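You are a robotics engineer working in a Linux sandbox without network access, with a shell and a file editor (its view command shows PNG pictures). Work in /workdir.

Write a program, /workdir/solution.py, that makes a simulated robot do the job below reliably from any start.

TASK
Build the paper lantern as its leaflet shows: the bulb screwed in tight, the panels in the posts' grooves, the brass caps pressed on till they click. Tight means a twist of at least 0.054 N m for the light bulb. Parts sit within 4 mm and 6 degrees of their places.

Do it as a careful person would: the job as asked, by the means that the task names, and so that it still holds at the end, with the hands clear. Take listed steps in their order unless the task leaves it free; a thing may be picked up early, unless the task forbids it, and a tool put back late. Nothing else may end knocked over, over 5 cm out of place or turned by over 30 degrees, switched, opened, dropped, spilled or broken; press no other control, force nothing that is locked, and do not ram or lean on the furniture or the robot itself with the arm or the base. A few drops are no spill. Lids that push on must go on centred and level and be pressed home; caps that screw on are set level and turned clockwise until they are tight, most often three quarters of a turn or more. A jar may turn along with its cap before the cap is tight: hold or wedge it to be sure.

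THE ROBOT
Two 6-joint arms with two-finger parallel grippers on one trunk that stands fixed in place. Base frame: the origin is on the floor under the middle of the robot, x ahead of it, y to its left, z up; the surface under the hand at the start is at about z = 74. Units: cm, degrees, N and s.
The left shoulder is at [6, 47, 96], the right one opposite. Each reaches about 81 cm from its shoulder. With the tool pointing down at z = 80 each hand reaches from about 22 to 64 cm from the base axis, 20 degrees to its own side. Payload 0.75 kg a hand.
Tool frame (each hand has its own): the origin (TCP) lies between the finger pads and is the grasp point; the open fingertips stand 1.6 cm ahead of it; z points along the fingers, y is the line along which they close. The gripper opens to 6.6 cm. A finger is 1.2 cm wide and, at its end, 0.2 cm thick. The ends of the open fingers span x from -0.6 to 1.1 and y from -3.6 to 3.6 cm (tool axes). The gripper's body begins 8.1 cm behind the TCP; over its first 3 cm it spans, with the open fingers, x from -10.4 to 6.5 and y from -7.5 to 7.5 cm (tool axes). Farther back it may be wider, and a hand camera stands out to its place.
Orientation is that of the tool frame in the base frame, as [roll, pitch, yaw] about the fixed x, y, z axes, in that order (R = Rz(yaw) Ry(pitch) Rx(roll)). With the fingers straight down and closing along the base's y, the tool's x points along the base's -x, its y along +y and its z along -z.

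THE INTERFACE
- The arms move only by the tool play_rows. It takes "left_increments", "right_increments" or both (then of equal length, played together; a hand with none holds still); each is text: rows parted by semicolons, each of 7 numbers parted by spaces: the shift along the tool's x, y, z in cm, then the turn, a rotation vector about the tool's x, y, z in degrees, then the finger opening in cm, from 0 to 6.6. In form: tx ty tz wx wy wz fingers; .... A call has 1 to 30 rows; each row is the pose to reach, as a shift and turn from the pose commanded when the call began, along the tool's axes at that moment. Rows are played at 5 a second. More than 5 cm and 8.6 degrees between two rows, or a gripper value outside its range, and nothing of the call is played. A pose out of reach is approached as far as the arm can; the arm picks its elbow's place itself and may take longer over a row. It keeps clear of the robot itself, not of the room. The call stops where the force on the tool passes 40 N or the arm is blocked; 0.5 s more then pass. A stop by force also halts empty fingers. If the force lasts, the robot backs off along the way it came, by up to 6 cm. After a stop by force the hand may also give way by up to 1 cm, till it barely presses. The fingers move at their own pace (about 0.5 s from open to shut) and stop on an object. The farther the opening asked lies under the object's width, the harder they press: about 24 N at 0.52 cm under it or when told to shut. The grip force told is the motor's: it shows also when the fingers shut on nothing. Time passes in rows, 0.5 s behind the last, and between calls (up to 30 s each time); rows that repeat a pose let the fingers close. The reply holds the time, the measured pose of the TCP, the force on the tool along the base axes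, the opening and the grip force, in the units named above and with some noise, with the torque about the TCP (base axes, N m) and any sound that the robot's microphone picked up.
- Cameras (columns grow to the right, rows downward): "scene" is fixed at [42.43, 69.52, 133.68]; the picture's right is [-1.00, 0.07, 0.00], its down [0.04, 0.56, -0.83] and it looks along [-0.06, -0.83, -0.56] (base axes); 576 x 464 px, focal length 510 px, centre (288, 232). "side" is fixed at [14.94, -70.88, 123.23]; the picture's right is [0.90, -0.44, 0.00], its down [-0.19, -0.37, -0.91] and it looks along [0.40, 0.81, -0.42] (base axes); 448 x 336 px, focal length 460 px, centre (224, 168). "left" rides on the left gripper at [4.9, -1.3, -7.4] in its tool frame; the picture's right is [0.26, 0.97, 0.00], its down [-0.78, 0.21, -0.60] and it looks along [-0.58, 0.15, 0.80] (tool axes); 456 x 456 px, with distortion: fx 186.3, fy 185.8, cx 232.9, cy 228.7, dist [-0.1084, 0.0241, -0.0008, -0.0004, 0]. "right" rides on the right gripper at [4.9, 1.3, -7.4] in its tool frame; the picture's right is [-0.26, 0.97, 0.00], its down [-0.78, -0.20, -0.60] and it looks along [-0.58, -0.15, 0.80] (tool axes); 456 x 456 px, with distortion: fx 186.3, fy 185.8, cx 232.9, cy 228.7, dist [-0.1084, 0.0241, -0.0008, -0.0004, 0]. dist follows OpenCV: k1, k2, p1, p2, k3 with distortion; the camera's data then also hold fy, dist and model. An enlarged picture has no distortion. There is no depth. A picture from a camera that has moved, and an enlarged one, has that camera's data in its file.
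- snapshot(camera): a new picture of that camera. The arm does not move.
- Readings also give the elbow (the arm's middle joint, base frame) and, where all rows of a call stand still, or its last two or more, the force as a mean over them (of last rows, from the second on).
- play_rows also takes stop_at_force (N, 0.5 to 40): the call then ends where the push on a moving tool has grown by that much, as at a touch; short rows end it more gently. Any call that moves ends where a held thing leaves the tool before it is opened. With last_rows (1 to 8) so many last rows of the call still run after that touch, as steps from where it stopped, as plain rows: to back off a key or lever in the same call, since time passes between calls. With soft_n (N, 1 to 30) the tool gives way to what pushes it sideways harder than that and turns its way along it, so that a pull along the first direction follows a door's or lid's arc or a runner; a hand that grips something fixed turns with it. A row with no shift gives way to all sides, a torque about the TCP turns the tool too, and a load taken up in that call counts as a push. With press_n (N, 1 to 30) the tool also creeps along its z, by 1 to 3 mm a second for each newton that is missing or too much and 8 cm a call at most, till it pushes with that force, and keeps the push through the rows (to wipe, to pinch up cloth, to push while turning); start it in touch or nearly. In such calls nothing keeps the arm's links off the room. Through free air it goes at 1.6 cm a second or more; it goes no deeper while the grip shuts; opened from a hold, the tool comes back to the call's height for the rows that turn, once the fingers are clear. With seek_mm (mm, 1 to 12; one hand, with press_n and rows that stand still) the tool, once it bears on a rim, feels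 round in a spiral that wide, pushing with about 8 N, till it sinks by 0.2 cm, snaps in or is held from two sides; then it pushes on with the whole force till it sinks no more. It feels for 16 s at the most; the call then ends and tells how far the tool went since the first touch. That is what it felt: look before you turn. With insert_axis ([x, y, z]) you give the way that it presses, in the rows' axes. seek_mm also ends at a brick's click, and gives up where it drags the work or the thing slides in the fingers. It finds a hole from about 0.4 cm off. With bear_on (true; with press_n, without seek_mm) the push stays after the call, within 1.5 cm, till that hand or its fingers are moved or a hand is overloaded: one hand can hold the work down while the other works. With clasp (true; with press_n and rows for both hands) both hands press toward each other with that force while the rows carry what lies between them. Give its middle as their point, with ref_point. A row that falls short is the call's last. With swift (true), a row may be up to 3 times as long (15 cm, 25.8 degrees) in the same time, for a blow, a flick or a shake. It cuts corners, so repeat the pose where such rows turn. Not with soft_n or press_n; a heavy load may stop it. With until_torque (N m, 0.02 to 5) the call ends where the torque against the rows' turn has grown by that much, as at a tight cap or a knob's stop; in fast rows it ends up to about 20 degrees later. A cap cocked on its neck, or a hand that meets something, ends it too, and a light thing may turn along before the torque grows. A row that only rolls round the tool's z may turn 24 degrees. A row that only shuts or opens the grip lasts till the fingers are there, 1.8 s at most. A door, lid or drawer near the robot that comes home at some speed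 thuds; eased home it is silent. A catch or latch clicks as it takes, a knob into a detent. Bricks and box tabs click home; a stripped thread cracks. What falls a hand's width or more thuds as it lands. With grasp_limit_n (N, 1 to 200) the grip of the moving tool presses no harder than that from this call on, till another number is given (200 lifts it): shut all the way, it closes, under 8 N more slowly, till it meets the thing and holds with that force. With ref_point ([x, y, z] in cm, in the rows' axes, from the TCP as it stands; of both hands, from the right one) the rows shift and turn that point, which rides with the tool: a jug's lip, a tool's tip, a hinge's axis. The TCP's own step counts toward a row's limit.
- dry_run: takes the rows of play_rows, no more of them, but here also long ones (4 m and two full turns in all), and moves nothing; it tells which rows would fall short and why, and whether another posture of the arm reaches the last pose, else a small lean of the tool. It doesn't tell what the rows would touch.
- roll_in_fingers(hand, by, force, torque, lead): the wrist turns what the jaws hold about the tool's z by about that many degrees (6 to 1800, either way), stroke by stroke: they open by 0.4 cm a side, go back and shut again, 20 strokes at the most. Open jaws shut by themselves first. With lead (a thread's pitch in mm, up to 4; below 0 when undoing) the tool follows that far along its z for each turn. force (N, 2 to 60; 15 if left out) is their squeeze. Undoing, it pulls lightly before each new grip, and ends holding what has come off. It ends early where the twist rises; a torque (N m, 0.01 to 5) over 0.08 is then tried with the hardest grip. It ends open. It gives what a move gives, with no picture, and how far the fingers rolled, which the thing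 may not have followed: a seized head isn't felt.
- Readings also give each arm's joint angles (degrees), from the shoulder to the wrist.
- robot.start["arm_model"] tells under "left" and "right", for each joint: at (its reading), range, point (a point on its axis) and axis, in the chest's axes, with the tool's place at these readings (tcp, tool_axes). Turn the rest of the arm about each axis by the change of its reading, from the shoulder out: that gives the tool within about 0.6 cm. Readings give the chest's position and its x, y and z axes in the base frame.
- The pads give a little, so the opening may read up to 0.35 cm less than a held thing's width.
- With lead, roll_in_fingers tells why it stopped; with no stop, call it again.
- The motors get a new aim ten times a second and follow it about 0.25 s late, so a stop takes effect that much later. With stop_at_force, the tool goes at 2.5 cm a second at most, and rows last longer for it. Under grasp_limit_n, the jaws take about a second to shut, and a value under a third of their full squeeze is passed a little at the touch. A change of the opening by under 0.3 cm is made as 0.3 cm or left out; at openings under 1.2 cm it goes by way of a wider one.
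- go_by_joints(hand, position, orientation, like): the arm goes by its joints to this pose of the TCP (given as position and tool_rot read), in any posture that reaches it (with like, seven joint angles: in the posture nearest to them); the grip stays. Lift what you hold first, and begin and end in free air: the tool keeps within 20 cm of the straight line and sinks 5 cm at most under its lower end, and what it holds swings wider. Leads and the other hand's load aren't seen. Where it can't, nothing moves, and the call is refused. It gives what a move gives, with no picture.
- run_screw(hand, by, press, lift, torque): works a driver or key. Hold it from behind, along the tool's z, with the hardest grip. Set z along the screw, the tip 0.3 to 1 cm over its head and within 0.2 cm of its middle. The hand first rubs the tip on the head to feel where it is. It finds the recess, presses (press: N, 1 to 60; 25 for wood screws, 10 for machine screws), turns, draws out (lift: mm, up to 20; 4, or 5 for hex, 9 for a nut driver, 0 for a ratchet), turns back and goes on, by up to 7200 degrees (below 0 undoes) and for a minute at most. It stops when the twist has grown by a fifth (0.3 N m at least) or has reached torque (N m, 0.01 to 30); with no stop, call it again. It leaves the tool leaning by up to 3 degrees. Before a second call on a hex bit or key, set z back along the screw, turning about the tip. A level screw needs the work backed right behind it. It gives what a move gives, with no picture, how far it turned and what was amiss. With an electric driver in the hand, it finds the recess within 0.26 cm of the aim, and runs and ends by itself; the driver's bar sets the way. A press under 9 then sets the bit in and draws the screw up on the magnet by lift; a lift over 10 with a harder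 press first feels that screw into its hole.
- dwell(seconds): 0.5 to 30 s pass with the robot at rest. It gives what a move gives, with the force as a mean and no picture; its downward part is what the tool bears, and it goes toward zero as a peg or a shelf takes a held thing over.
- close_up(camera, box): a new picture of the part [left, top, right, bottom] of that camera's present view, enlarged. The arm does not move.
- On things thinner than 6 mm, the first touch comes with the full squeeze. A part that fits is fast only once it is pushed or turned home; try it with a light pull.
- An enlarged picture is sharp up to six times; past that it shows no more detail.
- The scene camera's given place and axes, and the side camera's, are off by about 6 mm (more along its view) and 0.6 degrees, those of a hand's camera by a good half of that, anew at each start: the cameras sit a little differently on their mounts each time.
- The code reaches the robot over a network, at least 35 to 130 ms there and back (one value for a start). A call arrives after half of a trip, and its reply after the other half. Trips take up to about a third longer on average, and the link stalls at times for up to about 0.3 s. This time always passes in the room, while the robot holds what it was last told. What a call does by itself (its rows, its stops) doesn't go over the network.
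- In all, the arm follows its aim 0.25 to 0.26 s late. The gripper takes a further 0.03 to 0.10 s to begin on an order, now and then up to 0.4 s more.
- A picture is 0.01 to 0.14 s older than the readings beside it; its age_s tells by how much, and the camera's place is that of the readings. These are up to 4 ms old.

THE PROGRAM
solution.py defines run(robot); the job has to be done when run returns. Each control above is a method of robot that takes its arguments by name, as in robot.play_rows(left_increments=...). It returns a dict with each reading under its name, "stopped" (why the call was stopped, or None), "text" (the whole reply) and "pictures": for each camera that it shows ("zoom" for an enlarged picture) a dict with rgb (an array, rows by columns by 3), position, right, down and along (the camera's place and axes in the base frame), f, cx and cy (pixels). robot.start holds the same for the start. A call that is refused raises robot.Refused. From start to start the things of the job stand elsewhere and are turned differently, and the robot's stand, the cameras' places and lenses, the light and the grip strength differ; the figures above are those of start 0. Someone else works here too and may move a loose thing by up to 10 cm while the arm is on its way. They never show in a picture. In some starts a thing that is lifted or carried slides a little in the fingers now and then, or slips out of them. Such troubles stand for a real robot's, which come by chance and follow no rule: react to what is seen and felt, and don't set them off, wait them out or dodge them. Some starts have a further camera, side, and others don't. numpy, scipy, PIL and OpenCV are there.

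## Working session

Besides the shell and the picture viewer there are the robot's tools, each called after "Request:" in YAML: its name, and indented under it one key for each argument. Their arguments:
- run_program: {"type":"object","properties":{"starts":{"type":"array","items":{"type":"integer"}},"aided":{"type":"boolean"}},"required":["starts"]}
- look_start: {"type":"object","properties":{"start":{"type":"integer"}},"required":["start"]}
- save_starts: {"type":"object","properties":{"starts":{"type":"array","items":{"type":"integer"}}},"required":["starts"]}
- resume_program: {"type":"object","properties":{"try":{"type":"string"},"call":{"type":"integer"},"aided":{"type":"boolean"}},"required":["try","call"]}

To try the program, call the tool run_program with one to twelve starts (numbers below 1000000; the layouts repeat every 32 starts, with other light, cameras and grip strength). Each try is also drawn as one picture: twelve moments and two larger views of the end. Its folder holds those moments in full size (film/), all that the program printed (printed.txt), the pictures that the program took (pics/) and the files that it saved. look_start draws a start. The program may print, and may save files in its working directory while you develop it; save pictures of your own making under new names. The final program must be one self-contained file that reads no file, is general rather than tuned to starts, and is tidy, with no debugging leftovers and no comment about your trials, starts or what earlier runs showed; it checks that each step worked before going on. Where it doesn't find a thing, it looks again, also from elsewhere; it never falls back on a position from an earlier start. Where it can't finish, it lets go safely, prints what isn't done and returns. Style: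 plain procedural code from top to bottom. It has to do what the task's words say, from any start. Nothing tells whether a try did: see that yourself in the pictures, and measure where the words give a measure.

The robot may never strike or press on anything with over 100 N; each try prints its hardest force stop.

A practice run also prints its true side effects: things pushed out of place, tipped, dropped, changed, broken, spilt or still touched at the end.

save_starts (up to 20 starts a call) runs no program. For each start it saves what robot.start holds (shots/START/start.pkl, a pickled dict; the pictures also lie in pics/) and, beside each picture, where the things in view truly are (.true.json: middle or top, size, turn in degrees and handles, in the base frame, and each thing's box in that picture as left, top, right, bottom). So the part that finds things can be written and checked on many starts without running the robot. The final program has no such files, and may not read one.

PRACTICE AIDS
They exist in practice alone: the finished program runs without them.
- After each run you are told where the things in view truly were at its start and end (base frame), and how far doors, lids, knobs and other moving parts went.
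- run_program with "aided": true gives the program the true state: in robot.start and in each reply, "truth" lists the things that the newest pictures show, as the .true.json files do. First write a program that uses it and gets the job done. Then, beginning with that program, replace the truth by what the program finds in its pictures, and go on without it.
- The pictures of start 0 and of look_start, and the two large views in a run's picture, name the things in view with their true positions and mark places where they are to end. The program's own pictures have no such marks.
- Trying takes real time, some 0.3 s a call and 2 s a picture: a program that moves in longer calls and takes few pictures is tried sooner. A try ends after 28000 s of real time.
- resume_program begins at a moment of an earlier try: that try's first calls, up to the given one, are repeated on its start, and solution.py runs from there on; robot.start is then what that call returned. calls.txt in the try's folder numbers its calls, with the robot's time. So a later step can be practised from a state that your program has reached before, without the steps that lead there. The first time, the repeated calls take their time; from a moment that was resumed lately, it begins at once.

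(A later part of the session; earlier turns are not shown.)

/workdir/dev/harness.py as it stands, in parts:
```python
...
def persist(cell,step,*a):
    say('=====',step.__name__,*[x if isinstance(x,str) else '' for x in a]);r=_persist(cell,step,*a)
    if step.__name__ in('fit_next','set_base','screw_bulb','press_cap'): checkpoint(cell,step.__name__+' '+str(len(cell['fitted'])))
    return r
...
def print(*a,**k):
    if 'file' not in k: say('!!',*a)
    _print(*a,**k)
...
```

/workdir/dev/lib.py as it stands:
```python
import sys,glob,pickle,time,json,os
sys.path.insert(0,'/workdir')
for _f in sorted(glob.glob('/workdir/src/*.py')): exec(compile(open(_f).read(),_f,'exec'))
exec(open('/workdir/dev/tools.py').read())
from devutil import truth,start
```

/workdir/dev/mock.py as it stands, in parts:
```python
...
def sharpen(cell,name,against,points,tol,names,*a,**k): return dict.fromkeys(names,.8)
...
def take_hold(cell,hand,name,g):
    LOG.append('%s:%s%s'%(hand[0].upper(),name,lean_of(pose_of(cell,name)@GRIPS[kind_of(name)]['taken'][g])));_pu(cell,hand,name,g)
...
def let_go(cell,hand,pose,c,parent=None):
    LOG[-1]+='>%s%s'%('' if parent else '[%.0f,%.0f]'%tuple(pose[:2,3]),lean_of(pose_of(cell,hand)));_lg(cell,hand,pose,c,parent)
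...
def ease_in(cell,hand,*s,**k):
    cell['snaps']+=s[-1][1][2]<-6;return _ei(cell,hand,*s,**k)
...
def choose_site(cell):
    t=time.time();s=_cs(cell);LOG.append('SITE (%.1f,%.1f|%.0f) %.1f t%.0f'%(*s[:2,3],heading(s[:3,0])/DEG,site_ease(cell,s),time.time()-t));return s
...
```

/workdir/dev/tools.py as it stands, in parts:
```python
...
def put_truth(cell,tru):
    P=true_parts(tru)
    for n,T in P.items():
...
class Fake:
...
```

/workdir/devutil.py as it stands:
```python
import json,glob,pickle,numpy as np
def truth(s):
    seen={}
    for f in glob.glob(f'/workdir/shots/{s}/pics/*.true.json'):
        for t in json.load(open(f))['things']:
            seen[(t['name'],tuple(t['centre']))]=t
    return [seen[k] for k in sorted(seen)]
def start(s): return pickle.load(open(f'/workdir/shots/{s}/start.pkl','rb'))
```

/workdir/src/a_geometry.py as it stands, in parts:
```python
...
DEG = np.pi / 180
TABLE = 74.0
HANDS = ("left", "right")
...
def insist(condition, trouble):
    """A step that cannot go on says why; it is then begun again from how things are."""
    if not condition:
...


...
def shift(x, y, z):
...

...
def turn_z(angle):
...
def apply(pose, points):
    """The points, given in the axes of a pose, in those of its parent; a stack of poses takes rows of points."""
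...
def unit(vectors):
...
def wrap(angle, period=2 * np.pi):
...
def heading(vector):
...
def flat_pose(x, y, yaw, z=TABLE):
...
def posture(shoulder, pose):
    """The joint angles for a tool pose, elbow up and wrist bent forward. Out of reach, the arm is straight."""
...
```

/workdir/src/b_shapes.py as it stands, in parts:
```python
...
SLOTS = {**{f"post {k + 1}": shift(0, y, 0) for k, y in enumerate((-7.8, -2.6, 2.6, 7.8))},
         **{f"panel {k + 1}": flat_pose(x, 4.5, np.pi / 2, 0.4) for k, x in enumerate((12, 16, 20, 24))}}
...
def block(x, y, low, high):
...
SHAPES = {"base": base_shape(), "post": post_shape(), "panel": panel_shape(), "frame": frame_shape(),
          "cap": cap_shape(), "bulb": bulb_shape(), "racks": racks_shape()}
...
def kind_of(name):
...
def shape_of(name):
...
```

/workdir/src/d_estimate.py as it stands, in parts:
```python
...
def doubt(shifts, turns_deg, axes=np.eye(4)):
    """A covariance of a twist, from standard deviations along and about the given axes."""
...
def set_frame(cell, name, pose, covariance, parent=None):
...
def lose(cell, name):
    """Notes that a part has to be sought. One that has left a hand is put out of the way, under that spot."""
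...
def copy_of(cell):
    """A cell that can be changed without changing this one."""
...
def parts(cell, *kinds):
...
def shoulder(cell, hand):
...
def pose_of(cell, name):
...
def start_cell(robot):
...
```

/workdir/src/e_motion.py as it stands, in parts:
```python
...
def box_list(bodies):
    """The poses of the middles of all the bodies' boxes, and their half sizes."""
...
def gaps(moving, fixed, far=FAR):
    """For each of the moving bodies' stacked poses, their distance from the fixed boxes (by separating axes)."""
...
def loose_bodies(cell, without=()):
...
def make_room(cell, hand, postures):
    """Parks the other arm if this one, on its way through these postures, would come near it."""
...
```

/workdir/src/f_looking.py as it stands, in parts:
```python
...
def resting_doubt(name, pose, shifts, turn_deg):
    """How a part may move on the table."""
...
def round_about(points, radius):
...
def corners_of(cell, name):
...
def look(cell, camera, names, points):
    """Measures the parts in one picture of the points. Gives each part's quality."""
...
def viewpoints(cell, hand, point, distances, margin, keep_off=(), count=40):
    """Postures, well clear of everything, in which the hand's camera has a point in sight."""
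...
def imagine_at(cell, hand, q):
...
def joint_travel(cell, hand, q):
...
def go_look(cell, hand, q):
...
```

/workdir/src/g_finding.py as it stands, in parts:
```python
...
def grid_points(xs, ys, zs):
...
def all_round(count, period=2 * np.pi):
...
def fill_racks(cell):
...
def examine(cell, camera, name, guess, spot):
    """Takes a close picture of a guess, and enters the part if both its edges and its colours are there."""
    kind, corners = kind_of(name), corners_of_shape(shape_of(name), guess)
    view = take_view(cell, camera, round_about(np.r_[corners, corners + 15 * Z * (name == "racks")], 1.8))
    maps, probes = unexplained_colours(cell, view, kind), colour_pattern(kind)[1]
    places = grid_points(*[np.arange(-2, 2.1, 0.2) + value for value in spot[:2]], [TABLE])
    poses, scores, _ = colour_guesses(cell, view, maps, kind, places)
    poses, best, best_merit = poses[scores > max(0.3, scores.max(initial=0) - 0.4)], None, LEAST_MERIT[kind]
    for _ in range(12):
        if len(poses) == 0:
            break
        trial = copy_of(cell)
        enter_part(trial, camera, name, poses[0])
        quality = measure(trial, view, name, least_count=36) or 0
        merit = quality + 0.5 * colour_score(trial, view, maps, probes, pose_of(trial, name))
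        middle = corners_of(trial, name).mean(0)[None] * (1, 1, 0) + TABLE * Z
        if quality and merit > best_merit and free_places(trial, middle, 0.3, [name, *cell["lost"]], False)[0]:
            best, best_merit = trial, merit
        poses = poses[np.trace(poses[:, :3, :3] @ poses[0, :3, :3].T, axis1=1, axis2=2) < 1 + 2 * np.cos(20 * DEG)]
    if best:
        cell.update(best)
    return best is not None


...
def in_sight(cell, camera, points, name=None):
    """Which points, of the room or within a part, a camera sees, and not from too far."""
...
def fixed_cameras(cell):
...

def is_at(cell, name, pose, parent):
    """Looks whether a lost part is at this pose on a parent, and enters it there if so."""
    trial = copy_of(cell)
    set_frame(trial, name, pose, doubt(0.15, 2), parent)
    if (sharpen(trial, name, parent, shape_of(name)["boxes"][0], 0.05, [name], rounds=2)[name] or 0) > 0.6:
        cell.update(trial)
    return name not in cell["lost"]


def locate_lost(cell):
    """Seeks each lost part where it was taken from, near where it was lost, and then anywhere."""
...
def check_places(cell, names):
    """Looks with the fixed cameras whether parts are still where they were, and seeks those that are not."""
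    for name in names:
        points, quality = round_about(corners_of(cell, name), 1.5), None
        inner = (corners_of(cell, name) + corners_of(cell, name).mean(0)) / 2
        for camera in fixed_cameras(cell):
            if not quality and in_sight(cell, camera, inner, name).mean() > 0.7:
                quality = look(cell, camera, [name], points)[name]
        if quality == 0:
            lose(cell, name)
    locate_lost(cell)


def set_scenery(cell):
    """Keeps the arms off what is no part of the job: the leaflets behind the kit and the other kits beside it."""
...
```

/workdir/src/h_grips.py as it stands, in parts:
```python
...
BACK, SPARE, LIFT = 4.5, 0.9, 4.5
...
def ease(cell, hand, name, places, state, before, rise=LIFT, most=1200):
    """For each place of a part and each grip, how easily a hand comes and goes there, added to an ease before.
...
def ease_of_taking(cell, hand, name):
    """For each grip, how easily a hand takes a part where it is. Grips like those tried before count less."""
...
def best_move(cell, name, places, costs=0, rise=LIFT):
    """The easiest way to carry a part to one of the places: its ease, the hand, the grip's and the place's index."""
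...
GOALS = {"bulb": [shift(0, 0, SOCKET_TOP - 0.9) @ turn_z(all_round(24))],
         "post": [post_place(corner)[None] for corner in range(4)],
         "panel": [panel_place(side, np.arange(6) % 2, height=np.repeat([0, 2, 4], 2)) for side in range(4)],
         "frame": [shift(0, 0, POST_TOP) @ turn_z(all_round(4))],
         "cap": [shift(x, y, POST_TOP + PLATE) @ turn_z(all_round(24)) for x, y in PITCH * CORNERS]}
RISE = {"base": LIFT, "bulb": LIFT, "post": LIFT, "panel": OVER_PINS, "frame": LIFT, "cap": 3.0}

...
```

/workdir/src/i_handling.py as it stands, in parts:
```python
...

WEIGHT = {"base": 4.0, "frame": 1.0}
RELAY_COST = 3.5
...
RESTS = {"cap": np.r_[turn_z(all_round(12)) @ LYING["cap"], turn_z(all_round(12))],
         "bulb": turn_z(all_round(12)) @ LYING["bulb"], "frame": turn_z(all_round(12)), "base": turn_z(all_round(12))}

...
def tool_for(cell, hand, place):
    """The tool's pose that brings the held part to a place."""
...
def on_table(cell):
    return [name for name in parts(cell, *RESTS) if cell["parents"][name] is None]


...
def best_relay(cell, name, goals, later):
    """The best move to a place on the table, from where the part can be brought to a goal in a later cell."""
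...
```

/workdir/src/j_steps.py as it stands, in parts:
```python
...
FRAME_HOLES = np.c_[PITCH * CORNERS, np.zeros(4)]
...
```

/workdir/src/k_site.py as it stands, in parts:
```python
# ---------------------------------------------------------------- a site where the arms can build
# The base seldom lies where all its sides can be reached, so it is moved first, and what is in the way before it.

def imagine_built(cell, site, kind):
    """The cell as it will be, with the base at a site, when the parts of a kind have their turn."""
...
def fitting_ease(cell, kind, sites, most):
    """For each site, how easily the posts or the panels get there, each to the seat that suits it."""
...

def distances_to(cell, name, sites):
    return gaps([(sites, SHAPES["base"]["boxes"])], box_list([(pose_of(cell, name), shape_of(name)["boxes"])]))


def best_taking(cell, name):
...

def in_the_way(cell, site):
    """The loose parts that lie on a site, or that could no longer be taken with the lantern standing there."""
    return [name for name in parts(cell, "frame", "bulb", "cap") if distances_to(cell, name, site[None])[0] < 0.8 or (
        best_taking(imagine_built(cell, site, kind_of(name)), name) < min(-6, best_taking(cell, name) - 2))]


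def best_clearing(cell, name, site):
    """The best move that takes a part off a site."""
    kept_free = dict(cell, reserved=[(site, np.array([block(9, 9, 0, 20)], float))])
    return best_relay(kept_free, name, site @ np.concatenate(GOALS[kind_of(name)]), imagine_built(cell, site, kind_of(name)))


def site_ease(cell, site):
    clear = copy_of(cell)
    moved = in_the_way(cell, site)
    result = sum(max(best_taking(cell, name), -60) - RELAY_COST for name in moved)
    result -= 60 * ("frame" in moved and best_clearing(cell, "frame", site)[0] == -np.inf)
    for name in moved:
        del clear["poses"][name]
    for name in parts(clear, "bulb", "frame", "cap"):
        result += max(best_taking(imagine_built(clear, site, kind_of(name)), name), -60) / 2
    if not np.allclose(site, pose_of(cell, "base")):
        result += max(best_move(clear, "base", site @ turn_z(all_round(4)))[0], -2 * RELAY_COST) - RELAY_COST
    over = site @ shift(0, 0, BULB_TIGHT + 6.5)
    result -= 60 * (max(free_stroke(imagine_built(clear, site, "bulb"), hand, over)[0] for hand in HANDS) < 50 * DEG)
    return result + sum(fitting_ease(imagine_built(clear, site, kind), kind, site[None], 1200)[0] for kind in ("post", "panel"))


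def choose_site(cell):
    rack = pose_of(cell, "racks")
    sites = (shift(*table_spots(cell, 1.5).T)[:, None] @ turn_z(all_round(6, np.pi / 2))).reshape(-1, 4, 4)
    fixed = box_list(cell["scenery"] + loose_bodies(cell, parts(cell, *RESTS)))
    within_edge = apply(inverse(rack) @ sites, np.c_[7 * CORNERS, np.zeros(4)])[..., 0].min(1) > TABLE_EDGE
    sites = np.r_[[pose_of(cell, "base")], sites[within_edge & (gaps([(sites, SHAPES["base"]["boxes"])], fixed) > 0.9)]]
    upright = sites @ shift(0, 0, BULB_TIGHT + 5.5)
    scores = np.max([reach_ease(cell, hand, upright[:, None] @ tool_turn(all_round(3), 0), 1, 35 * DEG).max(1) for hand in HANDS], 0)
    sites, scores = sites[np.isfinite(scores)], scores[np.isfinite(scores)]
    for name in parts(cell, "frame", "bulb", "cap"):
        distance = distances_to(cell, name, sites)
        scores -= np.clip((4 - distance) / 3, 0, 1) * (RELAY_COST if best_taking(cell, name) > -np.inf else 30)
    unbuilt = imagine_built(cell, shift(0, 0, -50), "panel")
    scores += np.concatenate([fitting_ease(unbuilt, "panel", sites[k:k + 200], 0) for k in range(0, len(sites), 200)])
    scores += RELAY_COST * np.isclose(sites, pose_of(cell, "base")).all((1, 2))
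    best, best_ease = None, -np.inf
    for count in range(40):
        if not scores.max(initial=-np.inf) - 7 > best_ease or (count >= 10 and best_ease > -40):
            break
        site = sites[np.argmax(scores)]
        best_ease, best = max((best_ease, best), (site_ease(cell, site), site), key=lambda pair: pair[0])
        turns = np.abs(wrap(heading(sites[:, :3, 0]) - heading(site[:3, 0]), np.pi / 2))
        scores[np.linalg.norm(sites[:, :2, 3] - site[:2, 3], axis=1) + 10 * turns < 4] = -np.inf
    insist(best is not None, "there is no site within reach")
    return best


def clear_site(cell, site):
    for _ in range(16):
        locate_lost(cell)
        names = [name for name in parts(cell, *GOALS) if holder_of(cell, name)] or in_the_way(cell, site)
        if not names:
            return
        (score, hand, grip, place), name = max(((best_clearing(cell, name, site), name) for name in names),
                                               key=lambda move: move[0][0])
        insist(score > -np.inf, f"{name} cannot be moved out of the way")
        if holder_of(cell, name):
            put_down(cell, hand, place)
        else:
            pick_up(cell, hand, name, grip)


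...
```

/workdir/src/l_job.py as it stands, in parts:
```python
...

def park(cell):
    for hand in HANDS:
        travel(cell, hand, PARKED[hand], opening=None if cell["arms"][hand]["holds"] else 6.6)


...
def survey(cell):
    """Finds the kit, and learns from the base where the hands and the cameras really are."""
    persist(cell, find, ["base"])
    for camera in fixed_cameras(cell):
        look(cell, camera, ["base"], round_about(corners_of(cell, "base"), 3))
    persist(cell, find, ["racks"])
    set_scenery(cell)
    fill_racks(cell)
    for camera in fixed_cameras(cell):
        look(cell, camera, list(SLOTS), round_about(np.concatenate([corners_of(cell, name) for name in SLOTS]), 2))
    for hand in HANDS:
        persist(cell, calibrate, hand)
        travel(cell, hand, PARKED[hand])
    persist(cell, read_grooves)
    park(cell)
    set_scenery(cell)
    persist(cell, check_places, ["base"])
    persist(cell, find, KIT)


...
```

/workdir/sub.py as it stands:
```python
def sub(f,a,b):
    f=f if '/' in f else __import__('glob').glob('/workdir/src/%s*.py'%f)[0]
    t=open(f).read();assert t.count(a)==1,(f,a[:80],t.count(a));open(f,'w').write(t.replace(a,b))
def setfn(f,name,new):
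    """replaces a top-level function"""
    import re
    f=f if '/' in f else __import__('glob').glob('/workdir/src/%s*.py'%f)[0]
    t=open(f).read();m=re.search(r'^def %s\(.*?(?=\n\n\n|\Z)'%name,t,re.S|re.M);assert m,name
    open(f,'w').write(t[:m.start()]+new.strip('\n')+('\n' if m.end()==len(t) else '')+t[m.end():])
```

View /tmp/m.png

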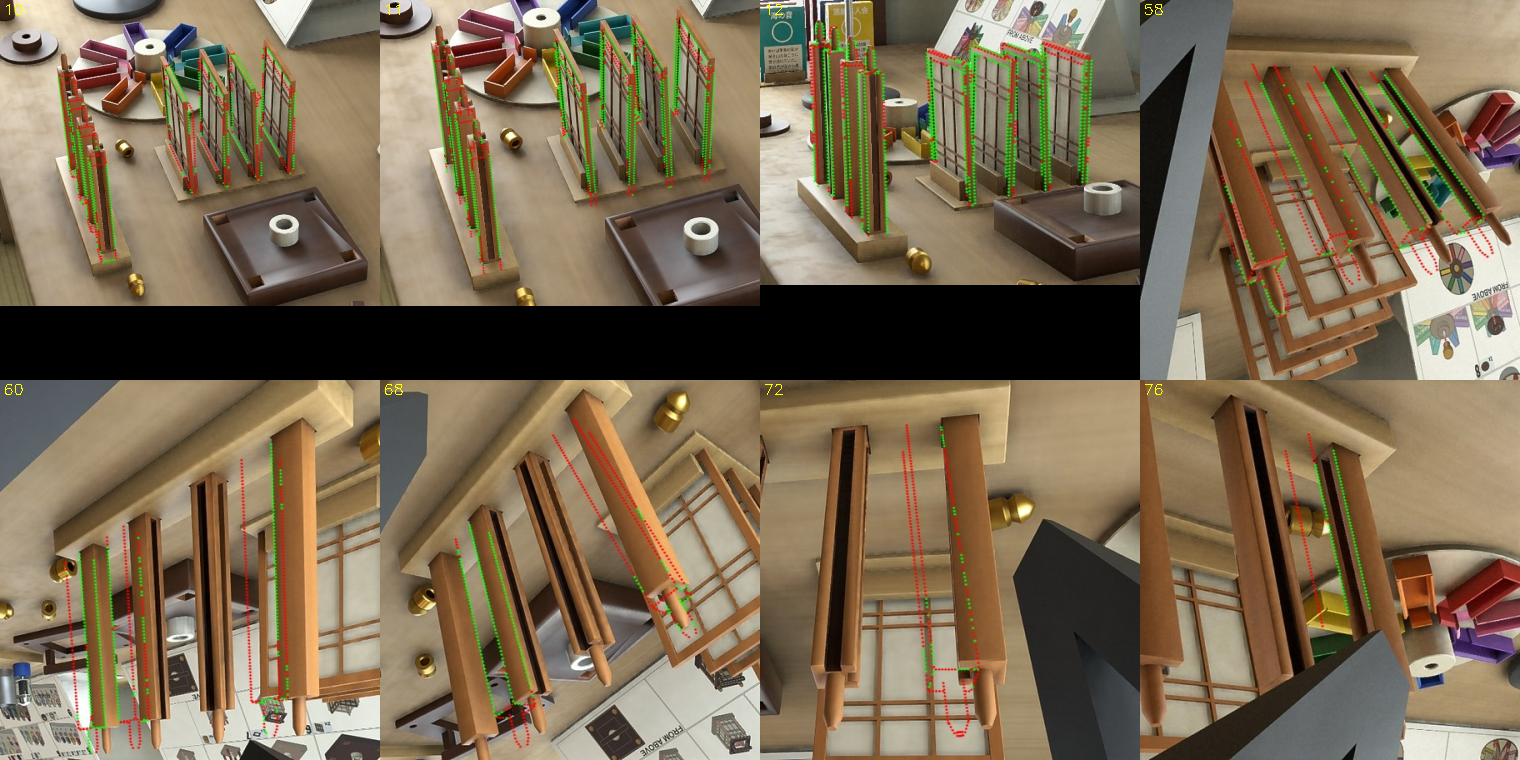

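```bash
cd /workdir && cat > /tmp/ed5.py <<'E'
from sub import *
# racks
sub('g_','''    places = grid_points(*[np.arange(-2, 2.1, 0.2) + value for value in spot[:2]], [TABLE])
''','''    steps = np.arange(-2, 2.1, 0.2) * (1.7 if name == "racks" else 1)
    places = grid_points(spot[0] + steps, spot[1] + steps, [TABLE])
''')
sub('g_','''    if best:
        cell.update(best)
''','''    if best and name == "racks":
        set_frame(cell, name, best["poses"][name], doubt((0.3, 0.3, 0.03), (0.1, 0.1, 1)))
    elif best:
        cell.update(best)
''')
sub('g_','''def is_at(cell''','''def locate_racks(cell):
    """Looks at the row of posts from its side, which tells best where the racks are, and enters what stands in them."""
    rack = pose_of(cell, "racks")
    fronts = apply(rack, grid_points([-1.5], [-10, -5, 0, 5, 10], [3, 10, 19]))

    def worth(option):
        trial, camera = imagine_at(cell, *option), option[0] + " camera"
        sight = unit(fronts.mean(0) - pose_of(trial, camera)[:3, 3])
        return in_sight(trial, camera, fronts).mean() + 0.5 * sight @ rack[:3, 0] - joint_travel(cell, *option) / 600

    options = [(hand, q) for hand in HANDS for q in viewpoints(cell, hand, fronts.mean(0), (26, 42), 4.5)]
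    hand, q = max(options, key=worth, default=(None, None))
    insist(hand and go_look(cell, hand, q), "no free way")
    trial = copy_of(cell)
    for name in SLOTS:
        del trial["poses"][name]
    insist(examine(trial, hand + " camera", "racks", rack, rack[:3, 3]), "the racks are not seen")
    fill_racks(trial)
    shown = round_about(np.concatenate([corners_of(trial, name) for name in SLOTS]), 1)
    seen = look(trial, hand + " camera", list(SLOTS), shown)
    insist(sum((seen[post] or 0) > 0.55 for post in parts(trial, "post")) >= 3, "the posts are not seen")
    cell.update(trial)
    for camera in fixed_cameras(cell):
        look(cell, camera, list(SLOTS), shown)


def is_at(cell''')
sub('l_','''    for camera in fixed_cameras(cell):
        look(cell, camera, list(SLOTS), round_about(np.concatenate([corners_of(cell, name) for name in SLOTS]), 2))
''','')
sub('l_','''    persist(cell, read_grooves)
''','''    persist(cell, locate_racks)
    set_scenery(cell)
    persist(cell, read_grooves)
''')
sub('l_','''    park(cell)
    set_scenery(cell)
    persist(cell, check_places''','''    park(cell)
    persist(cell, check_places''')
# dragging
sub('i_','WEIGHT = {"base": 4.0, "frame": 1.0}','WEIGHT = {"frame": 1.0}')
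sub('i_',''', "frame": turn_z(all_round(12)), "base": turn_z(all_round(12))}''',''', "frame": turn_z(all_round(12))}''')
sub('i_','parts(cell, *RESTS) if cell["parents"][name] is None]','parts(cell, "base", *RESTS) if cell["parents"][name] is None]')
sub('h_','RISE = {"base": LIFT, ','RISE = {')
sub('k_','''# The base seldom lies where all its sides can be reached, so it is moved first, and what is in the way before it.
''','''# The base seldom lies where all its sides can be reached. It is too heavy for an outstretched arm to
# lift, so it is slid to a better site, once what is in the way has been moved.
''')
setfn('k_','distances_to','''
def distances_to(bodies, sites):
    return gaps([(sites, SHAPES["base"]["boxes"])], box_list(bodies))


def body_of(cell, name):
    return [(pose_of(cell, name), shape_of(name)["boxes"])]


def fixed_bodies(cell):
    return cell["scenery"] + loose_bodies(cell, parts(cell, "base", *RESTS))


def base_path(cell, site):
    """Poses through which the base can slide to a site, clear of the racks and of as many loose parts as may be."""
    start, share = pose_of(cell, "base"), np.linspace(0, 1, 9)
    angle = wrap(heading(site[:3, 0]) - heading(start[:3, 0]), np.pi / 2)
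    early, late = np.clip(2 * share, 0, 1), np.clip(2 * share - 1, 0, 1)
    bow, paths, costs = 1 - np.abs(1 - 2 * share), [], []
    for aside in [np.zeros(3), *(3.5 * turn_z(all_round(8))[:, :3, 0])]:
        for moving, turning in ((share, share), (late, early), (early, late)):
            shifts = np.outer(moving, (site - start)[:3, 3] * (1, 1, 0)) + np.outer(bow, aside)
            paths.append(shift(*shifts.T) @ start @ turn_z(turning * angle))
            costs.append(np.linalg.norm(np.diff(shifts, axis=0), axis=1).sum() / 5)
    for bodies, cost in [(fixed_bodies(cell), 100)] + [(body_of(cell, name), RELAY_COST) for name in parts(cell, *RESTS)]:
        distances = distances_to(bodies, np.concatenate(paths)).reshape(len(paths), -1)
        needed = np.minimum(distances[:, [0, -1]].min(1) - 0.05, 1.0)
        costs += cost * (distances.min(1) < np.maximum(needed, 0)) - 0.3 * np.minimum(distances, 2).mean(1)
    return paths[np.argmin(costs)] if np.min(costs) < 50 else None


def sliding_grip(cell, path):
    """How many poses of a path the base can be slid through in one grip, and the ease, the hand and that grip."""
    options = []
    for hand in HANDS:
        scores = np.minimum.accumulate(ease(cell, hand, "base", path, "taken", ease_of_taking(cell, hand, "base"), 0.5))
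        options += [(k + 1, row.max(), hand, np.argmax(row)) for k, row in enumerate(scores) if row.max() > -np.inf]
    return max(options, default=(0, -np.inf, None, None))
''')
setfn('k_','in_the_way','''
def in_the_way(cell, path):
    """The loose parts that lie on the base's path, or that could no longer be taken with the lantern at its end."""
    names = []
    for name in parts(cell, *RESTS):
        distances = distances_to(body_of(cell, name), path)
        if distances[-1] < 0.8 or distances.min() < min(0.6, distances[0] - 0.1) or (
                best_taking(imagine_built(cell, path[-1], kind_of(name)), name) < min(-6, best_taking(cell, name) - 2)):
            names.append(name)
    return names
''')
setfn('k_','best_clearing','''
def best_clearing(cell, name, path):
    """The best move that takes a part off the base's path."""
    kept_free = dict(cell, reserved=[(pose, np.array([block(7.5, 7.5, 0, 3)])) for pose in path[::2]]
                     + [(path[-1], np.array([block(9, 9, 0, 20)], float))])
    goals = path[-1] @ np.concatenate(GOALS[kind_of(name)])
    return best_relay(kept_free, name, goals, imagine_built(cell, path[-1], kind_of(name)))
''')
sub('k_','''    clear = copy_of(cell)
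    moved = in_the_way(cell, site)
''','''    clear, path = copy_of(cell), base_path(cell, site)
    if path is None:
        return -np.inf
    moved = in_the_way(cell, path)
''')
sub('k_','best_clearing(cell, "frame", site)','best_clearing(cell, "frame", path)')
sub('k_','''        result += max(best_move(clear, "base", site @ turn_z(all_round(4)))[0], -2 * RELAY_COST) - RELAY_COST
''','''        result -= RELAY_COST + np.linalg.norm((path[-1] - path[0])[:3, 3]) / 8 + 60 * (sliding_grip(clear, path)[0] < 3)
''')
sub('k_','''    fixed = box_list(cell["scenery"] + loose_bodies(cell, parts(cell, *RESTS)))
''','')
sub('k_','''(gaps([(sites, SHAPES["base"]["boxes"])], fixed) > 0.9)]]''','''(distances_to(fixed_bodies(cell), sites) > 0.9)]]''')
sub('k_','''    for name in parts(cell, "frame", "bulb", "cap"):
        distance = distances_to(cell, name, sites)
''','''    for name in parts(cell, *RESTS):
        distance = distances_to(body_of(cell, name), sites)
''')
sub('k_','def clear_site(cell, site):','def clear_path(cell, path):')
sub('k_','or in_the_way(cell, site)\n','or in_the_way(cell, path)\n')
sub('k_','best_clearing(cell, name, site), name)','best_clearing(cell, name, path), name)')
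setfn('k_','set_base','''
def slide_base(cell, path):
    """Takes the base by its socket and draws it along a path, pulling the harder the more it trails."""
    count, _, hand, grip = sliding_grip(cell, path)
    insist(count > 1, "the base is out of reach")
    take_hold(cell, hand, "base", grip)
    make_room(cell, hand, posture(shoulder(cell, hand), tool_for(cell, hand, path[:count])))
    pull, twist = np.zeros(3), 0.0
    for k in np.minimum(np.arange(1, count + 4), count - 1):
        place = shift(*pull) @ path[k] @ turn_z(twist)
        stopped = ease_in(cell, hand, (place, 1.5 * Z), pace=1.0)["stopped"]
        miss = path[k] - pose_of(cell, "base")
        turn = wrap(heading(path[k, :3, 0]) - heading(pose_of(cell, "base")[:3, 0]))
        if stopped or (k == count - 1 and np.hypot(*miss[:2, 3]) < 0.3 and abs(turn) < 2 * DEG):
            break
        pull = np.clip(pull + 0.7 * miss[:3, 3] * (1, 1, 0), -3, 3)
        twist = np.clip(twist + 0.7 * turn, -8 * DEG, 8 * DEG)
    pose = pose_of(cell, "base")
    place = flat_pose(*pose[:2, 3], heading(pose[:3, 0]), path[0, 2, 3])
    ease_in(cell, hand, (place, 0 * Z))
    let_go(cell, hand, place, resting_doubt("base", place, 0.4, 6))
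    if not sharpen(cell, "base", None, FRAME_HOLES, 0.05, ["base"], rounds=3)["base"]:
        lose(cell, "base")


def set_base(cell, site):
    """Brings the base to the site."""
    for _ in range(4):
        locate_lost(cell)
        path = base_path(cell, site)
        insist(path is not None, "the base cannot be slid to its site")
        clear_path(cell, path)
        if np.linalg.norm(apply(path[-1], FRAME_HOLES) - apply(pose_of(cell, "base"), FRAME_HOLES), axis=1).max() < 0.8:
            return
        if np.allclose(path[0], pose_of(cell, "base"), atol=0.3):
            slide_base(cell, path)
    locate_lost(cell)
''')
E
python3 /tmp/ed5.py && cat dev/mock.py mockall
```

```text
# kinematic mock: ideal joints and perception; tests the planning of the whole job
exec(open('/workdir/dev/lib.py').read())
V=os.environ.get('V')
def lean_of(T): return round(np.arccos(min(1,-T[2,2]))/DEG*(1 if T[2,0]<=0 else -1)),round(heading(T[:3,2])/DEG)
LOG=[];ST={}
def restate_aim(cell,hand): cell['arms'][hand].update(trim=np.zeros(6),way=np.zeros(6),goal=joints(cell,hand),aim=joints(cell,hand))
def follow(cell,hand,way,pace=3,hold=0,opening=None,**k):
    arm=cell['arms'][hand];way=finely(way,.7)
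    if opening is not None: arm['width']=arm['opening']=opening
    lim=np.minimum(way-(JOINT_RANGE[0]-DEG*np.array([10,10,8,10,8,8])),JOINT_RANGE[1]+DEG*np.array([10,3,5,10,5,8])-way)
    if lim.min()<0: LOG.append('LIMIT j%d %.0f'%(np.argmin(lim.min(0))+1,lim.min()/DEG))
    b=arm_bodies(hand,link_poses(shoulder(cell,hand),way),arm['width'])
    g=gaps(b[:-2],room(cell,more=arm_at(cell,OTHER[hand],joints(cell,OTHER[hand])))).min()
    if g<.3: LOG.append('CLOSE %.1f in %s'%(g,sys._getframe(3).f_code.co_name))
    ST['len']=ST.get('len',0)+np.linalg.norm(np.diff(way,axis=0)*JOINT_REACH,axis=1).sum()
    arm['read']=way[-1];arm['goal']=arm['aim']=way[-1];return {'stopped':None}
def give(*a): return np.zeros(6)
def play(cell,hand,aims,opening=None,**k):
    arm=cell['arms'][hand]
    if opening is not None: arm['opening']=opening;arm['width']=opening or (3.3 if sys._getframe(2).f_code.co_name=='screw_bulb' else arm['width']-1.3 if arm['width']>2 else .4)
    if sys._getframe(1).f_code.co_name=='screw_bulb': cell['poses']['bulb']=shift(0,0,BULB_TIGHT)@turn_z(0)
    return {hand+'_ft_torque':[0,0,.2],'stopped':None}
def sharpen(cell,name,against,points,tol,names,*a,**k): return dict.fromkeys(names,.8)
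def point_doubt(*a): return 0
def check_places(*a): pass
def survey(cell): put_truth(cell,ST['truth'])
_pu=take_hold
def take_hold(cell,hand,name,g):
    LOG.append('%s:%s%s'%(hand[0].upper(),name,lean_of(pose_of(cell,name)@GRIPS[kind_of(name)]['taken'][g])));_pu(cell,hand,name,g)
_lg=let_go
def let_go(cell,hand,pose,c,parent=None):
    LOG[-1]+='>%s%s'%('' if parent else '[%.0f,%.0f]'%tuple(pose[:2,3]),lean_of(pose_of(cell,hand)));_lg(cell,hand,pose,c,parent)
_ei=ease_in
def ease_in(cell,hand,*s,**k):
    cell['snaps']+=s[-1][1][2]<-6;return _ei(cell,hand,*s,**k)
_is=is_seated
def is_seated(cell,name,k): return True
_cs=choose_site
def choose_site(cell):
    t=time.time();s=_cs(cell);LOG.append('SITE (%.1f,%.1f|%.0f) %.1f t%.0f'%(*s[:2,3],heading(s[:3,0])/DEG,site_ease(cell,s),time.time()-t));return s
_fs=screw_bulb
def screw_bulb(cell):
    over=shift(*apply(pose_of(cell,'bulb'),(0,0,5.7)));LOG.append('stroke %d'%(max(free_stroke(cell,h,over)[0] for h in HANDS)/DEG));_fs(cell)
_print=print
def print(*a): LOG.append('!! '+' '.join(map(str,a)))
if __name__=='__main__':
  for s in map(int,sys.argv[1:]):
    LOG.clear();ST.clear();ST['truth']=truth(s);t=time.time();run(Fake(start(s)))
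    _print(s,'t%.0f len%.0f'%(time.time()-t,ST['len']),' '.join(l.replace(', ',',') for l in LOG if V or l[1]!=':' or '[' in l),flush=True)
#!/bin/bash
# mockall a b c ... : runs the mock on two cores
cd /workdir; printf '%s\n' "$@" | V=1 OMP_NUM_THREADS=1 xargs -P2 -n1 python3 dev/mock.py 2>&1 | sed -E 's/(!! Trouble: [^.]*\. )\1+/\1x /g' | sort -n
```

```bash
cd /workdir && time ./mockall 0 1 2 3 4 5 6 7 | cut -c1-1100
```

```text
0 t48 len3978 SITE (45.5,6.5|0) -20.2 t7 R:base(30,79)>[45,6](30,75) R:bulb(1,-108)>[36,-5](1,-60) R:bulb(39,120)>(-40,90) stroke 100 L:post 3(40,0)>(40,0) R:post 1(40,0)>(40,90) L:post 4(20,0)>(20,-90) L:post 2(30,0)>(30,-90) L:panel 3(-20,-90)>(-20,0) L:panel 2(-20,-90)>(-20,-90) L:panel 1(-50,-90)>(-50,-90) L:panel 4(-50,-90)>(-50,0) R:frame(10,92)>[50,-16](10,-180) R:frame(50,0)>(50,90) R:cap 1(20,-159)>(-70,30) L:cap 1(10,-60)>(10,-60) R:cap 4(-40,17)>(50,90) R:cap 4(30,60)>(30,60) L:cap 3(-20,-174)>(70,-75) L:cap 3(0,-180)>(0,-122) R:cap 2(30,-7)>[36,-8](30,150) L:cap 2(40,-30)>(-50,-105) L:cap 2(10,-45)>(10,-45) !! The lantern is built.
1 t190 len3176 SITE (45.5,-15.0|0) -41.7 t144 R:cap 1(-40,102)>[30,-21](50,120) R:base(0,-102)>[45,-15](0,-96) R:bulb(-11,-109)>[34,-25](-11,-120) R:bulb(-29,60)>(50,75) stroke 180 R:post 3(30,0)>(30,90) R:post 2(30,0)>(30,90) R:post 1(30,0)>(30,0) R:post 4(30,0)>(30,90) R:panel 1(20,90)>(20,0) R:panel 2(-30,90)>(-30,0) L:panel 3(-60,-90)>(-60,-90) R:panel 4(-60,90)>(-60,90) R:frame(10,68)>(10,0) R:cap 1(10,-45)>(10,135) R:cap 1(0,180)>(0,60) R:cap 4(40,127)>(-50,-30) R:cap 4(10,45)>(10,45) R:cap 2(-40,170)>(50,-15) R:cap 2(0,-90)>(0,-28) L:cap 3(-20,-90)>(70,-30) R:cap 3(0,-90)>(0,1) !! The lantern is built.
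2 t58 len4250 SITE (45.5,6.5|0) -22.0 t7 L:base(15,-22)>[46,6](15,15) R:bulb(29,-69)>(-50,90) stroke 100 L:post 3(40,0)>(40,0) R:post 1(40,0)>(40,90) L:post 2(20,90)>(20,-90) L:post 4(30,-90)>(30,-90) L:panel 3(-20,-90)>(-20,-90) L:panel 2(-20,-90)>(-20,0) L:panel 4(-50,-90)>(-50,0) L:panel 1(-50,-90)>(-50,-90) R:frame(10,83)>[53,-14](10,0) R:frame(50,0)>(50,90) R:cap 2(-30,-156)>(60,75) R:cap 2(30,60)>(30,60) R:cap 1(10,-155)>[50,-17](10,-30) R:cap 1(40,-30)>(-50,15) L:cap 1(10,-60)>(10,-60) R:cap 3(0,175)>[35,-6](0,-47) L:cap 3(30,0)>(-60,-105) L:cap 3(10,-45)>(10,-45) R:cap 4(50,51)>[48,-7](50,0) R:cap 4(40,90)>(-50,30) L:cap 4(0,-90)>(0,-99) !! The lantern is built.
3 t108 len2180 SITE (40.5,-3.0|0) -36.5 t23 R:bulb(49,71)>[24,-13](49,167) R:cap 3(0,-14)>[39,-24](0,-10) R:base(30,49)>[40,-3](30,30) R:bulb(-29,150)>(50,90) stroke 180 L:post 4(50,-90)>(50,0) L:post 3(30,-90)>(30,0) R:post 1(20,90)>(20,90) R:post 2(30,0)>(30,90) L:panel 4(-30,-90)>(-30,-90) L:panel 3(-30,-90)>(-30,0) L:panel 2(-50,-90)>(-50,-90) !! Trouble: panel 1 is out of reach. x !! Stopped: a step has failed again and again. !! Not done: panel,frame,cap.
4 t64 len3701 SITE (45.5,6.5|0) -24.3 t6 L:base(15,3)>[46,6](15,15) L:bulb(-30,-11)>[30,-9](-30,-61) R:bulb(19,-150)>(-60,90) stroke 100 L:post 3(40,0)>(40,0) R:post 1(40,0)>(40,90) L:post 2(20,90)>(20,-90) L:post 4(30,-90)>(30,-90) L:panel 3(-20,-90)>(-20,-90) L:panel 2(-20,-90)>(-20,0) L:panel 1(-50,-90)>(-50,-90) L:panel 4(-50,-90)>(-50,0) R:frame(50,-4)>(50,90) R:cap 3(30,-68)>(-60,-15) L:cap 3(10,-60)>(10,-60) L:cap 4(-20,-126)>(70,-30) L:cap 4(0,90)>(0,90) L:cap 1(20,-66)>(-70,-105) L:cap 1(10,-45)>(10,-45) R:cap 2(0,-149)>[30,-3](0,-159) R:cap 2(40,120)>(-50,90) R:cap 2(30,60)>(30,60) !! The lantern is built.
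5 t110 len2188 SITE (41.0,2.5|15) -49.1 t48 R:cap 2(0,-131)>[30,-4](0,121) L:base(15,-51)>[41,2](15,-45) R:bulb(41,32)>[34,-9](41,167) R:bulb(19,30)>(-60,75) stroke 180 L:post 2(30,180)>(30,-75) L:post 4(40,-90)>(40,15) L:post 1(30,0)>(30,-75) L:post 3(30,180)>(30,15) L:panel 4(-20,-90)>(-20,15) L:panel 2(20,90)>(20,-75) L:panel 3(-30,-90)>(-30,-75) !! Trouble: panel 1 is out of reach. x !! Stopped: a step has failed again and again. !! Not done: panel,frame,cap.
6 t48 len3860 SITE (45.5,6.5|0) -21.0 t7 R:base(30,46)>[45,7](30,75) R:bulb(-24,-144)>(60,90) stroke 100 L:post 3(40,0)>(40,0) R:post 1(40,0)>(40,90) L:post 4(20,0)>(20,-90) L:post 2(30,0)>(30,-90) L:panel 3(-20,-90)>(-20,0) L:panel 2(-20,-90)>(-20,-90) L:panel 4(-50,-90)>(-50,0) L:panel 1(-50,-90)>(-50,-90) R:frame(10,90)>[53,-13](10,120) R:frame(50,120)>(50,90) R:cap 1(30,99)>(-60,30) L:cap 1(0,-90)>(0,-74) R:cap 4(-40,12)>(50,90) R:cap 4(30,60)>(30,60) R:cap 2(-10,75)>[45,-12](-10,180) R:cap 2(40,0)>(-50,90) L:cap 2(10,-60)>(10,-60) R:cap 3(-10,-126)>[30,-8](-10,90) L:cap 3(30,-75)>(-60,-105) L:cap 3(10,-45)>(10,-45) !! The lantern is built.
7 t60 len2084 SITE (40.5,-3.0|0) -32.4 t32 R:bulb(-1,151)>[26,-16](-1,0) R:base(30,48)>[40,-3](30,60) R:bulb(39,-180)>(-40,90) stroke 180 L:post 4(50,-90)>(50,0) L:post 3(30,-90)>(30,0) R:post 1(20,90)>(20,90) R:post 2(30,0)>(30,90) L:panel 4(-30,-90)>(-30,-90) L:panel 3(-30,-90)>(-30,0) L:panel 2(-50,-90)>(-50,-90) !! Trouble: panel 1 is out of reach. x !! Stopped: a step has failed again and again. !! Not done: panel,frame,cap.
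real	6m3.882s
user	10m34.921s
sys	0m45.547s
```

```bash
cd /workdir && cat > dev/t_site.py <<'E'
exec(open('/workdir/dev/lib.py').read())
_se=site_ease
def site_ease(cell,site):
    t=time.time();r=_se(cell,site);p=base_path(cell,site)
    print('  (%.1f,%.1f|%.0f) %.1f'%(*site[:2,3],heading(site[:3,0])/DEG,r),*(['nopath'] if p is None else [in_the_way(cell,p),sliding_grip(cell,p)[:3]]),[round(fitting_ease(imagine_built(cell,site,k),k,site[None],1200)[0],1) for k in('post','panel')],'t%.1f'%(time.time()-t));return r
for s in map(int,sys.argv[1:]):
    cell=start_cell(Fake(start(s)));put_truth(cell,truth(s));print(s,pose_of(cell,'base')[:2,3],heading(pose_of(cell,'base')[:3,0])/DEG);choose_site(cell)
E
export OMP_NUM_THREADS=1; (python3 dev/t_site.py 3 5 > /tmp/a.txt &  python3 dev/t_site.py 7 > /tmp/b.txt; wait); cat /tmp/a.txt /tmp/b.txt | sed 's/np.float64//g' | cut -c1-160
```

```text
3 [53.  -2.2] 19.0
  (40.5,1.5|0) -48.8 ['bulb'] (8, (-1.9292233283869458), 'right') [(-4.0), (-34.0)] t3.4
  (40.5,-1.5|75) -55.0 ['cap 3', 'bulb'] (8, (-1.1534703257127972), 'right') [(-2.9), (-37.8)] t3.0
  (30.0,-10.5|0) -41.4 ['cap 1', 'cap 3', 'bulb'] (9, (-2.4370060117888785), 'right') [(-2.0), (-20.8)] t3.1
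  (40.5,-3.0|60) -57.1 ['cap 3', 'bulb'] (9, (-2.7811380616630923), 'right') [(-3.2), (-39.1)] t3.0
  (40.5,-3.0|0) -36.5 ['cap 3', 'bulb'] (8, (-0.9274200202426455), 'right') [(-3.1), (-18.7)] t3.0
  (31.5,-10.5|75) -41.7 ['cap 1', 'cap 3', 'bulb'] (8, (-4.730391267330046), 'right') [(-2.5), (-20.3)] t2.9
  (33.0,-12.0|60) -46.0 ['cap 1', 'cap 3', 'bulb'] (9, (-1.7897937697041937), 'right') [(-2.6), (-24.5)] t3.0
  (43.5,-3.0|15) -62.5 ['cap 3', 'bulb'] (9, (-0.8801732109638462), 'right') [(-3.5), (-44.5)] t3.0
  (33.0,-9.0|30) -40.3 ['cap 1', 'cap 3', 'bulb'] (9, (-1.2107406185959306), 'right') [(-2.5), (-19.9)] t3.2
  (31.5,-9.0|15) -40.6 ['cap 1', 'cap 3', 'bulb'] (9, (-0.8581615686625306), 'right') [(-2.5), (-19.9)] t3.1
5 [47.5  8.6] 99.0
  (45.5,7.0|0) -51.8 [] (9, (0.0), 'left') [(-3.0), (-9.9)] t3.2
  (47.5,8.6|99) -50.0 [] (9, (0.0), 'left') [(-3.3), (-11.6)] t3.1
  (35.0,1.0|0) -inf nopath [(-2.0), (-7.9)] t0.9
  (36.5,-0.5|75) -inf nopath [(-2.9), (-10.0)] t0.8
  (39.5,1.0|0) -114.7 ['cap 2', 'frame'] (9, (-0.18789046230737194), 'left') [(-2.8), (-33.9)] t4.2
  (50.0,10.0|0) -77.2 [] (9, (-0.06402760538119844), 'left') [(-3.1), (-35.1)] t3.1
  (45.5,11.5|0) -108.0 ['cap 3'] (9, (0.0), 'left') [(-4.0), (-3.4)] t3.2
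  (48.5,8.5|30) -73.2 [] (9, (-0.05273386550980786), 'left') [(-3.0), (-31.6)] t3.0
  (45.5,5.5|75) -75.5 [] (9, (-0.036767748709388925), 'left') [(-3.0), (-33.6)] t2.9
  (44.0,4.0|30) -73.9 [] (9, (-0.18789046230737194), 'left') [(-2.8), (-32.4)] t2.9
  (44.0,4.0|60) -73.2 [] (9, (-0.03467661248490483), 'left') [(-2.5), (-31.6)] t2.9
  (36.5,1.0|15) -inf nopath [(-2.8), (-31.1)] t0.9
  (41.0,2.5|15) -49.1 ['cap 2'] (9, (-0.18789046230737194), 'left') [(-2.5), (-31.3)] t2.7
  (38.0,1.0|30) -49.6 ['cap 2'] (9, (-0.18789046230737194), 'left') [(-2.6), (-31.3)] t2.7
  (35.0,-3.5|0) -115.8 ['cap 2', 'frame'] (9, (-0.18789046230737194), 'left') [(-2.9), (-34.1)] t4.2
  (47.0,7.0|45) -78.3 [] (9, (-0.18789046230737194), 'left') [(-2.7), (-36.8)] t2.9
  (38.0,-2.0|60) -115.3 ['cap 2', 'frame'] (9, (-0.18789046230737194), 'left') [(-2.5), (-34.4)] t4.3
  (42.5,2.5|45) -112.6 ['frame'] (9, (-0.18789046230737194), 'left') [(-2.3), (-35.5)] t4.6
  (39.5,-2.0|15) -117.1 ['cap 2', 'frame'] (9, (-0.18789046230737194), 'left') [(-3.0), (-35.8)] t4.1
  (39.5,-3.5|0) -122.7 ['cap 2', 'frame'] (9, (-0.18789046230737194), 'left') [(-6.0), (-38.3)] t4.1
  (39.5,-0.5|45) -115.1 ['cap 2', 'frame'] (9, (-0.18789046230737194), 'left') [(-2.3), (-34.7)] t4.2
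  (41.0,-2.0|75) -121.7 ['cap 2', 'frame'] (9, (-0.18789046230737194), 'left') [(-3.5), (-40.1)] t4.2
  (42.5,-3.5|60) -124.4 ['cap 2', 'frame'] (9, (-0.284964531261165), 'left') [(-3.3), (-42.9)] t4.1
7 [53.5 -0.7] -102.0
  (40.5,1.5|0) -47.8 ['bulb'] (9, (-1.5904252968001027), 'right') [(-4.0), (-34.0)] t3.4
  (40.5,-1.5|75) -50.8 ['bulb'] (9, (-1.2465536361880545), 'right') [(-2.9), (-37.8)] t3.2
  (40.5,-3.0|60) -52.0 ['bulb'] (9, (-1.2013908607952262), 'right') [(-3.2), (-39.1)] t3.1
  (40.5,-3.0|0) -32.4 ['bulb'] (9, (-1.4409599198666356), 'right') [(-3.1), (-18.7)] t3.3
  (30.0,-9.0|0) -36.5 ['cap 1', 'frame', 'bulb'] (9, (-3.4757720095260654), 'right') [(-2.0), (-16.7)] t4.7
  (39.0,-7.5|75) -44.6 ['cap 1', 'frame', 'bulb'] (8, (-0.9860961821698477), 'right') [(-3.1), (-24.9)] t4.7
  (39.0,-6.0|30) -82.5 ['frame', 'bulb'] (8, (-2.240980212938423), 'right') [(-2.3), (-66.1)] t4.2
  (34.5,-9.0|0) -102.9 ['cap 1', 'frame', 'bulb'] (9, (-4.411741215985045), 'right') [(-2.5), (-21.8)] t4.6
  (31.5,-9.0|15) -39.6 ['cap 1', 'frame', 'bulb'] (7, (-3.914998244377786), 'right') [(-2.5), (-19.9)] t4.1
  (33.0,-9.0|30) -39.7 ['cap 1', 'frame', 'bulb'] (7, (-2.3180532081821825), 'right') [(-2.5), (-19.9)] t4.0
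```

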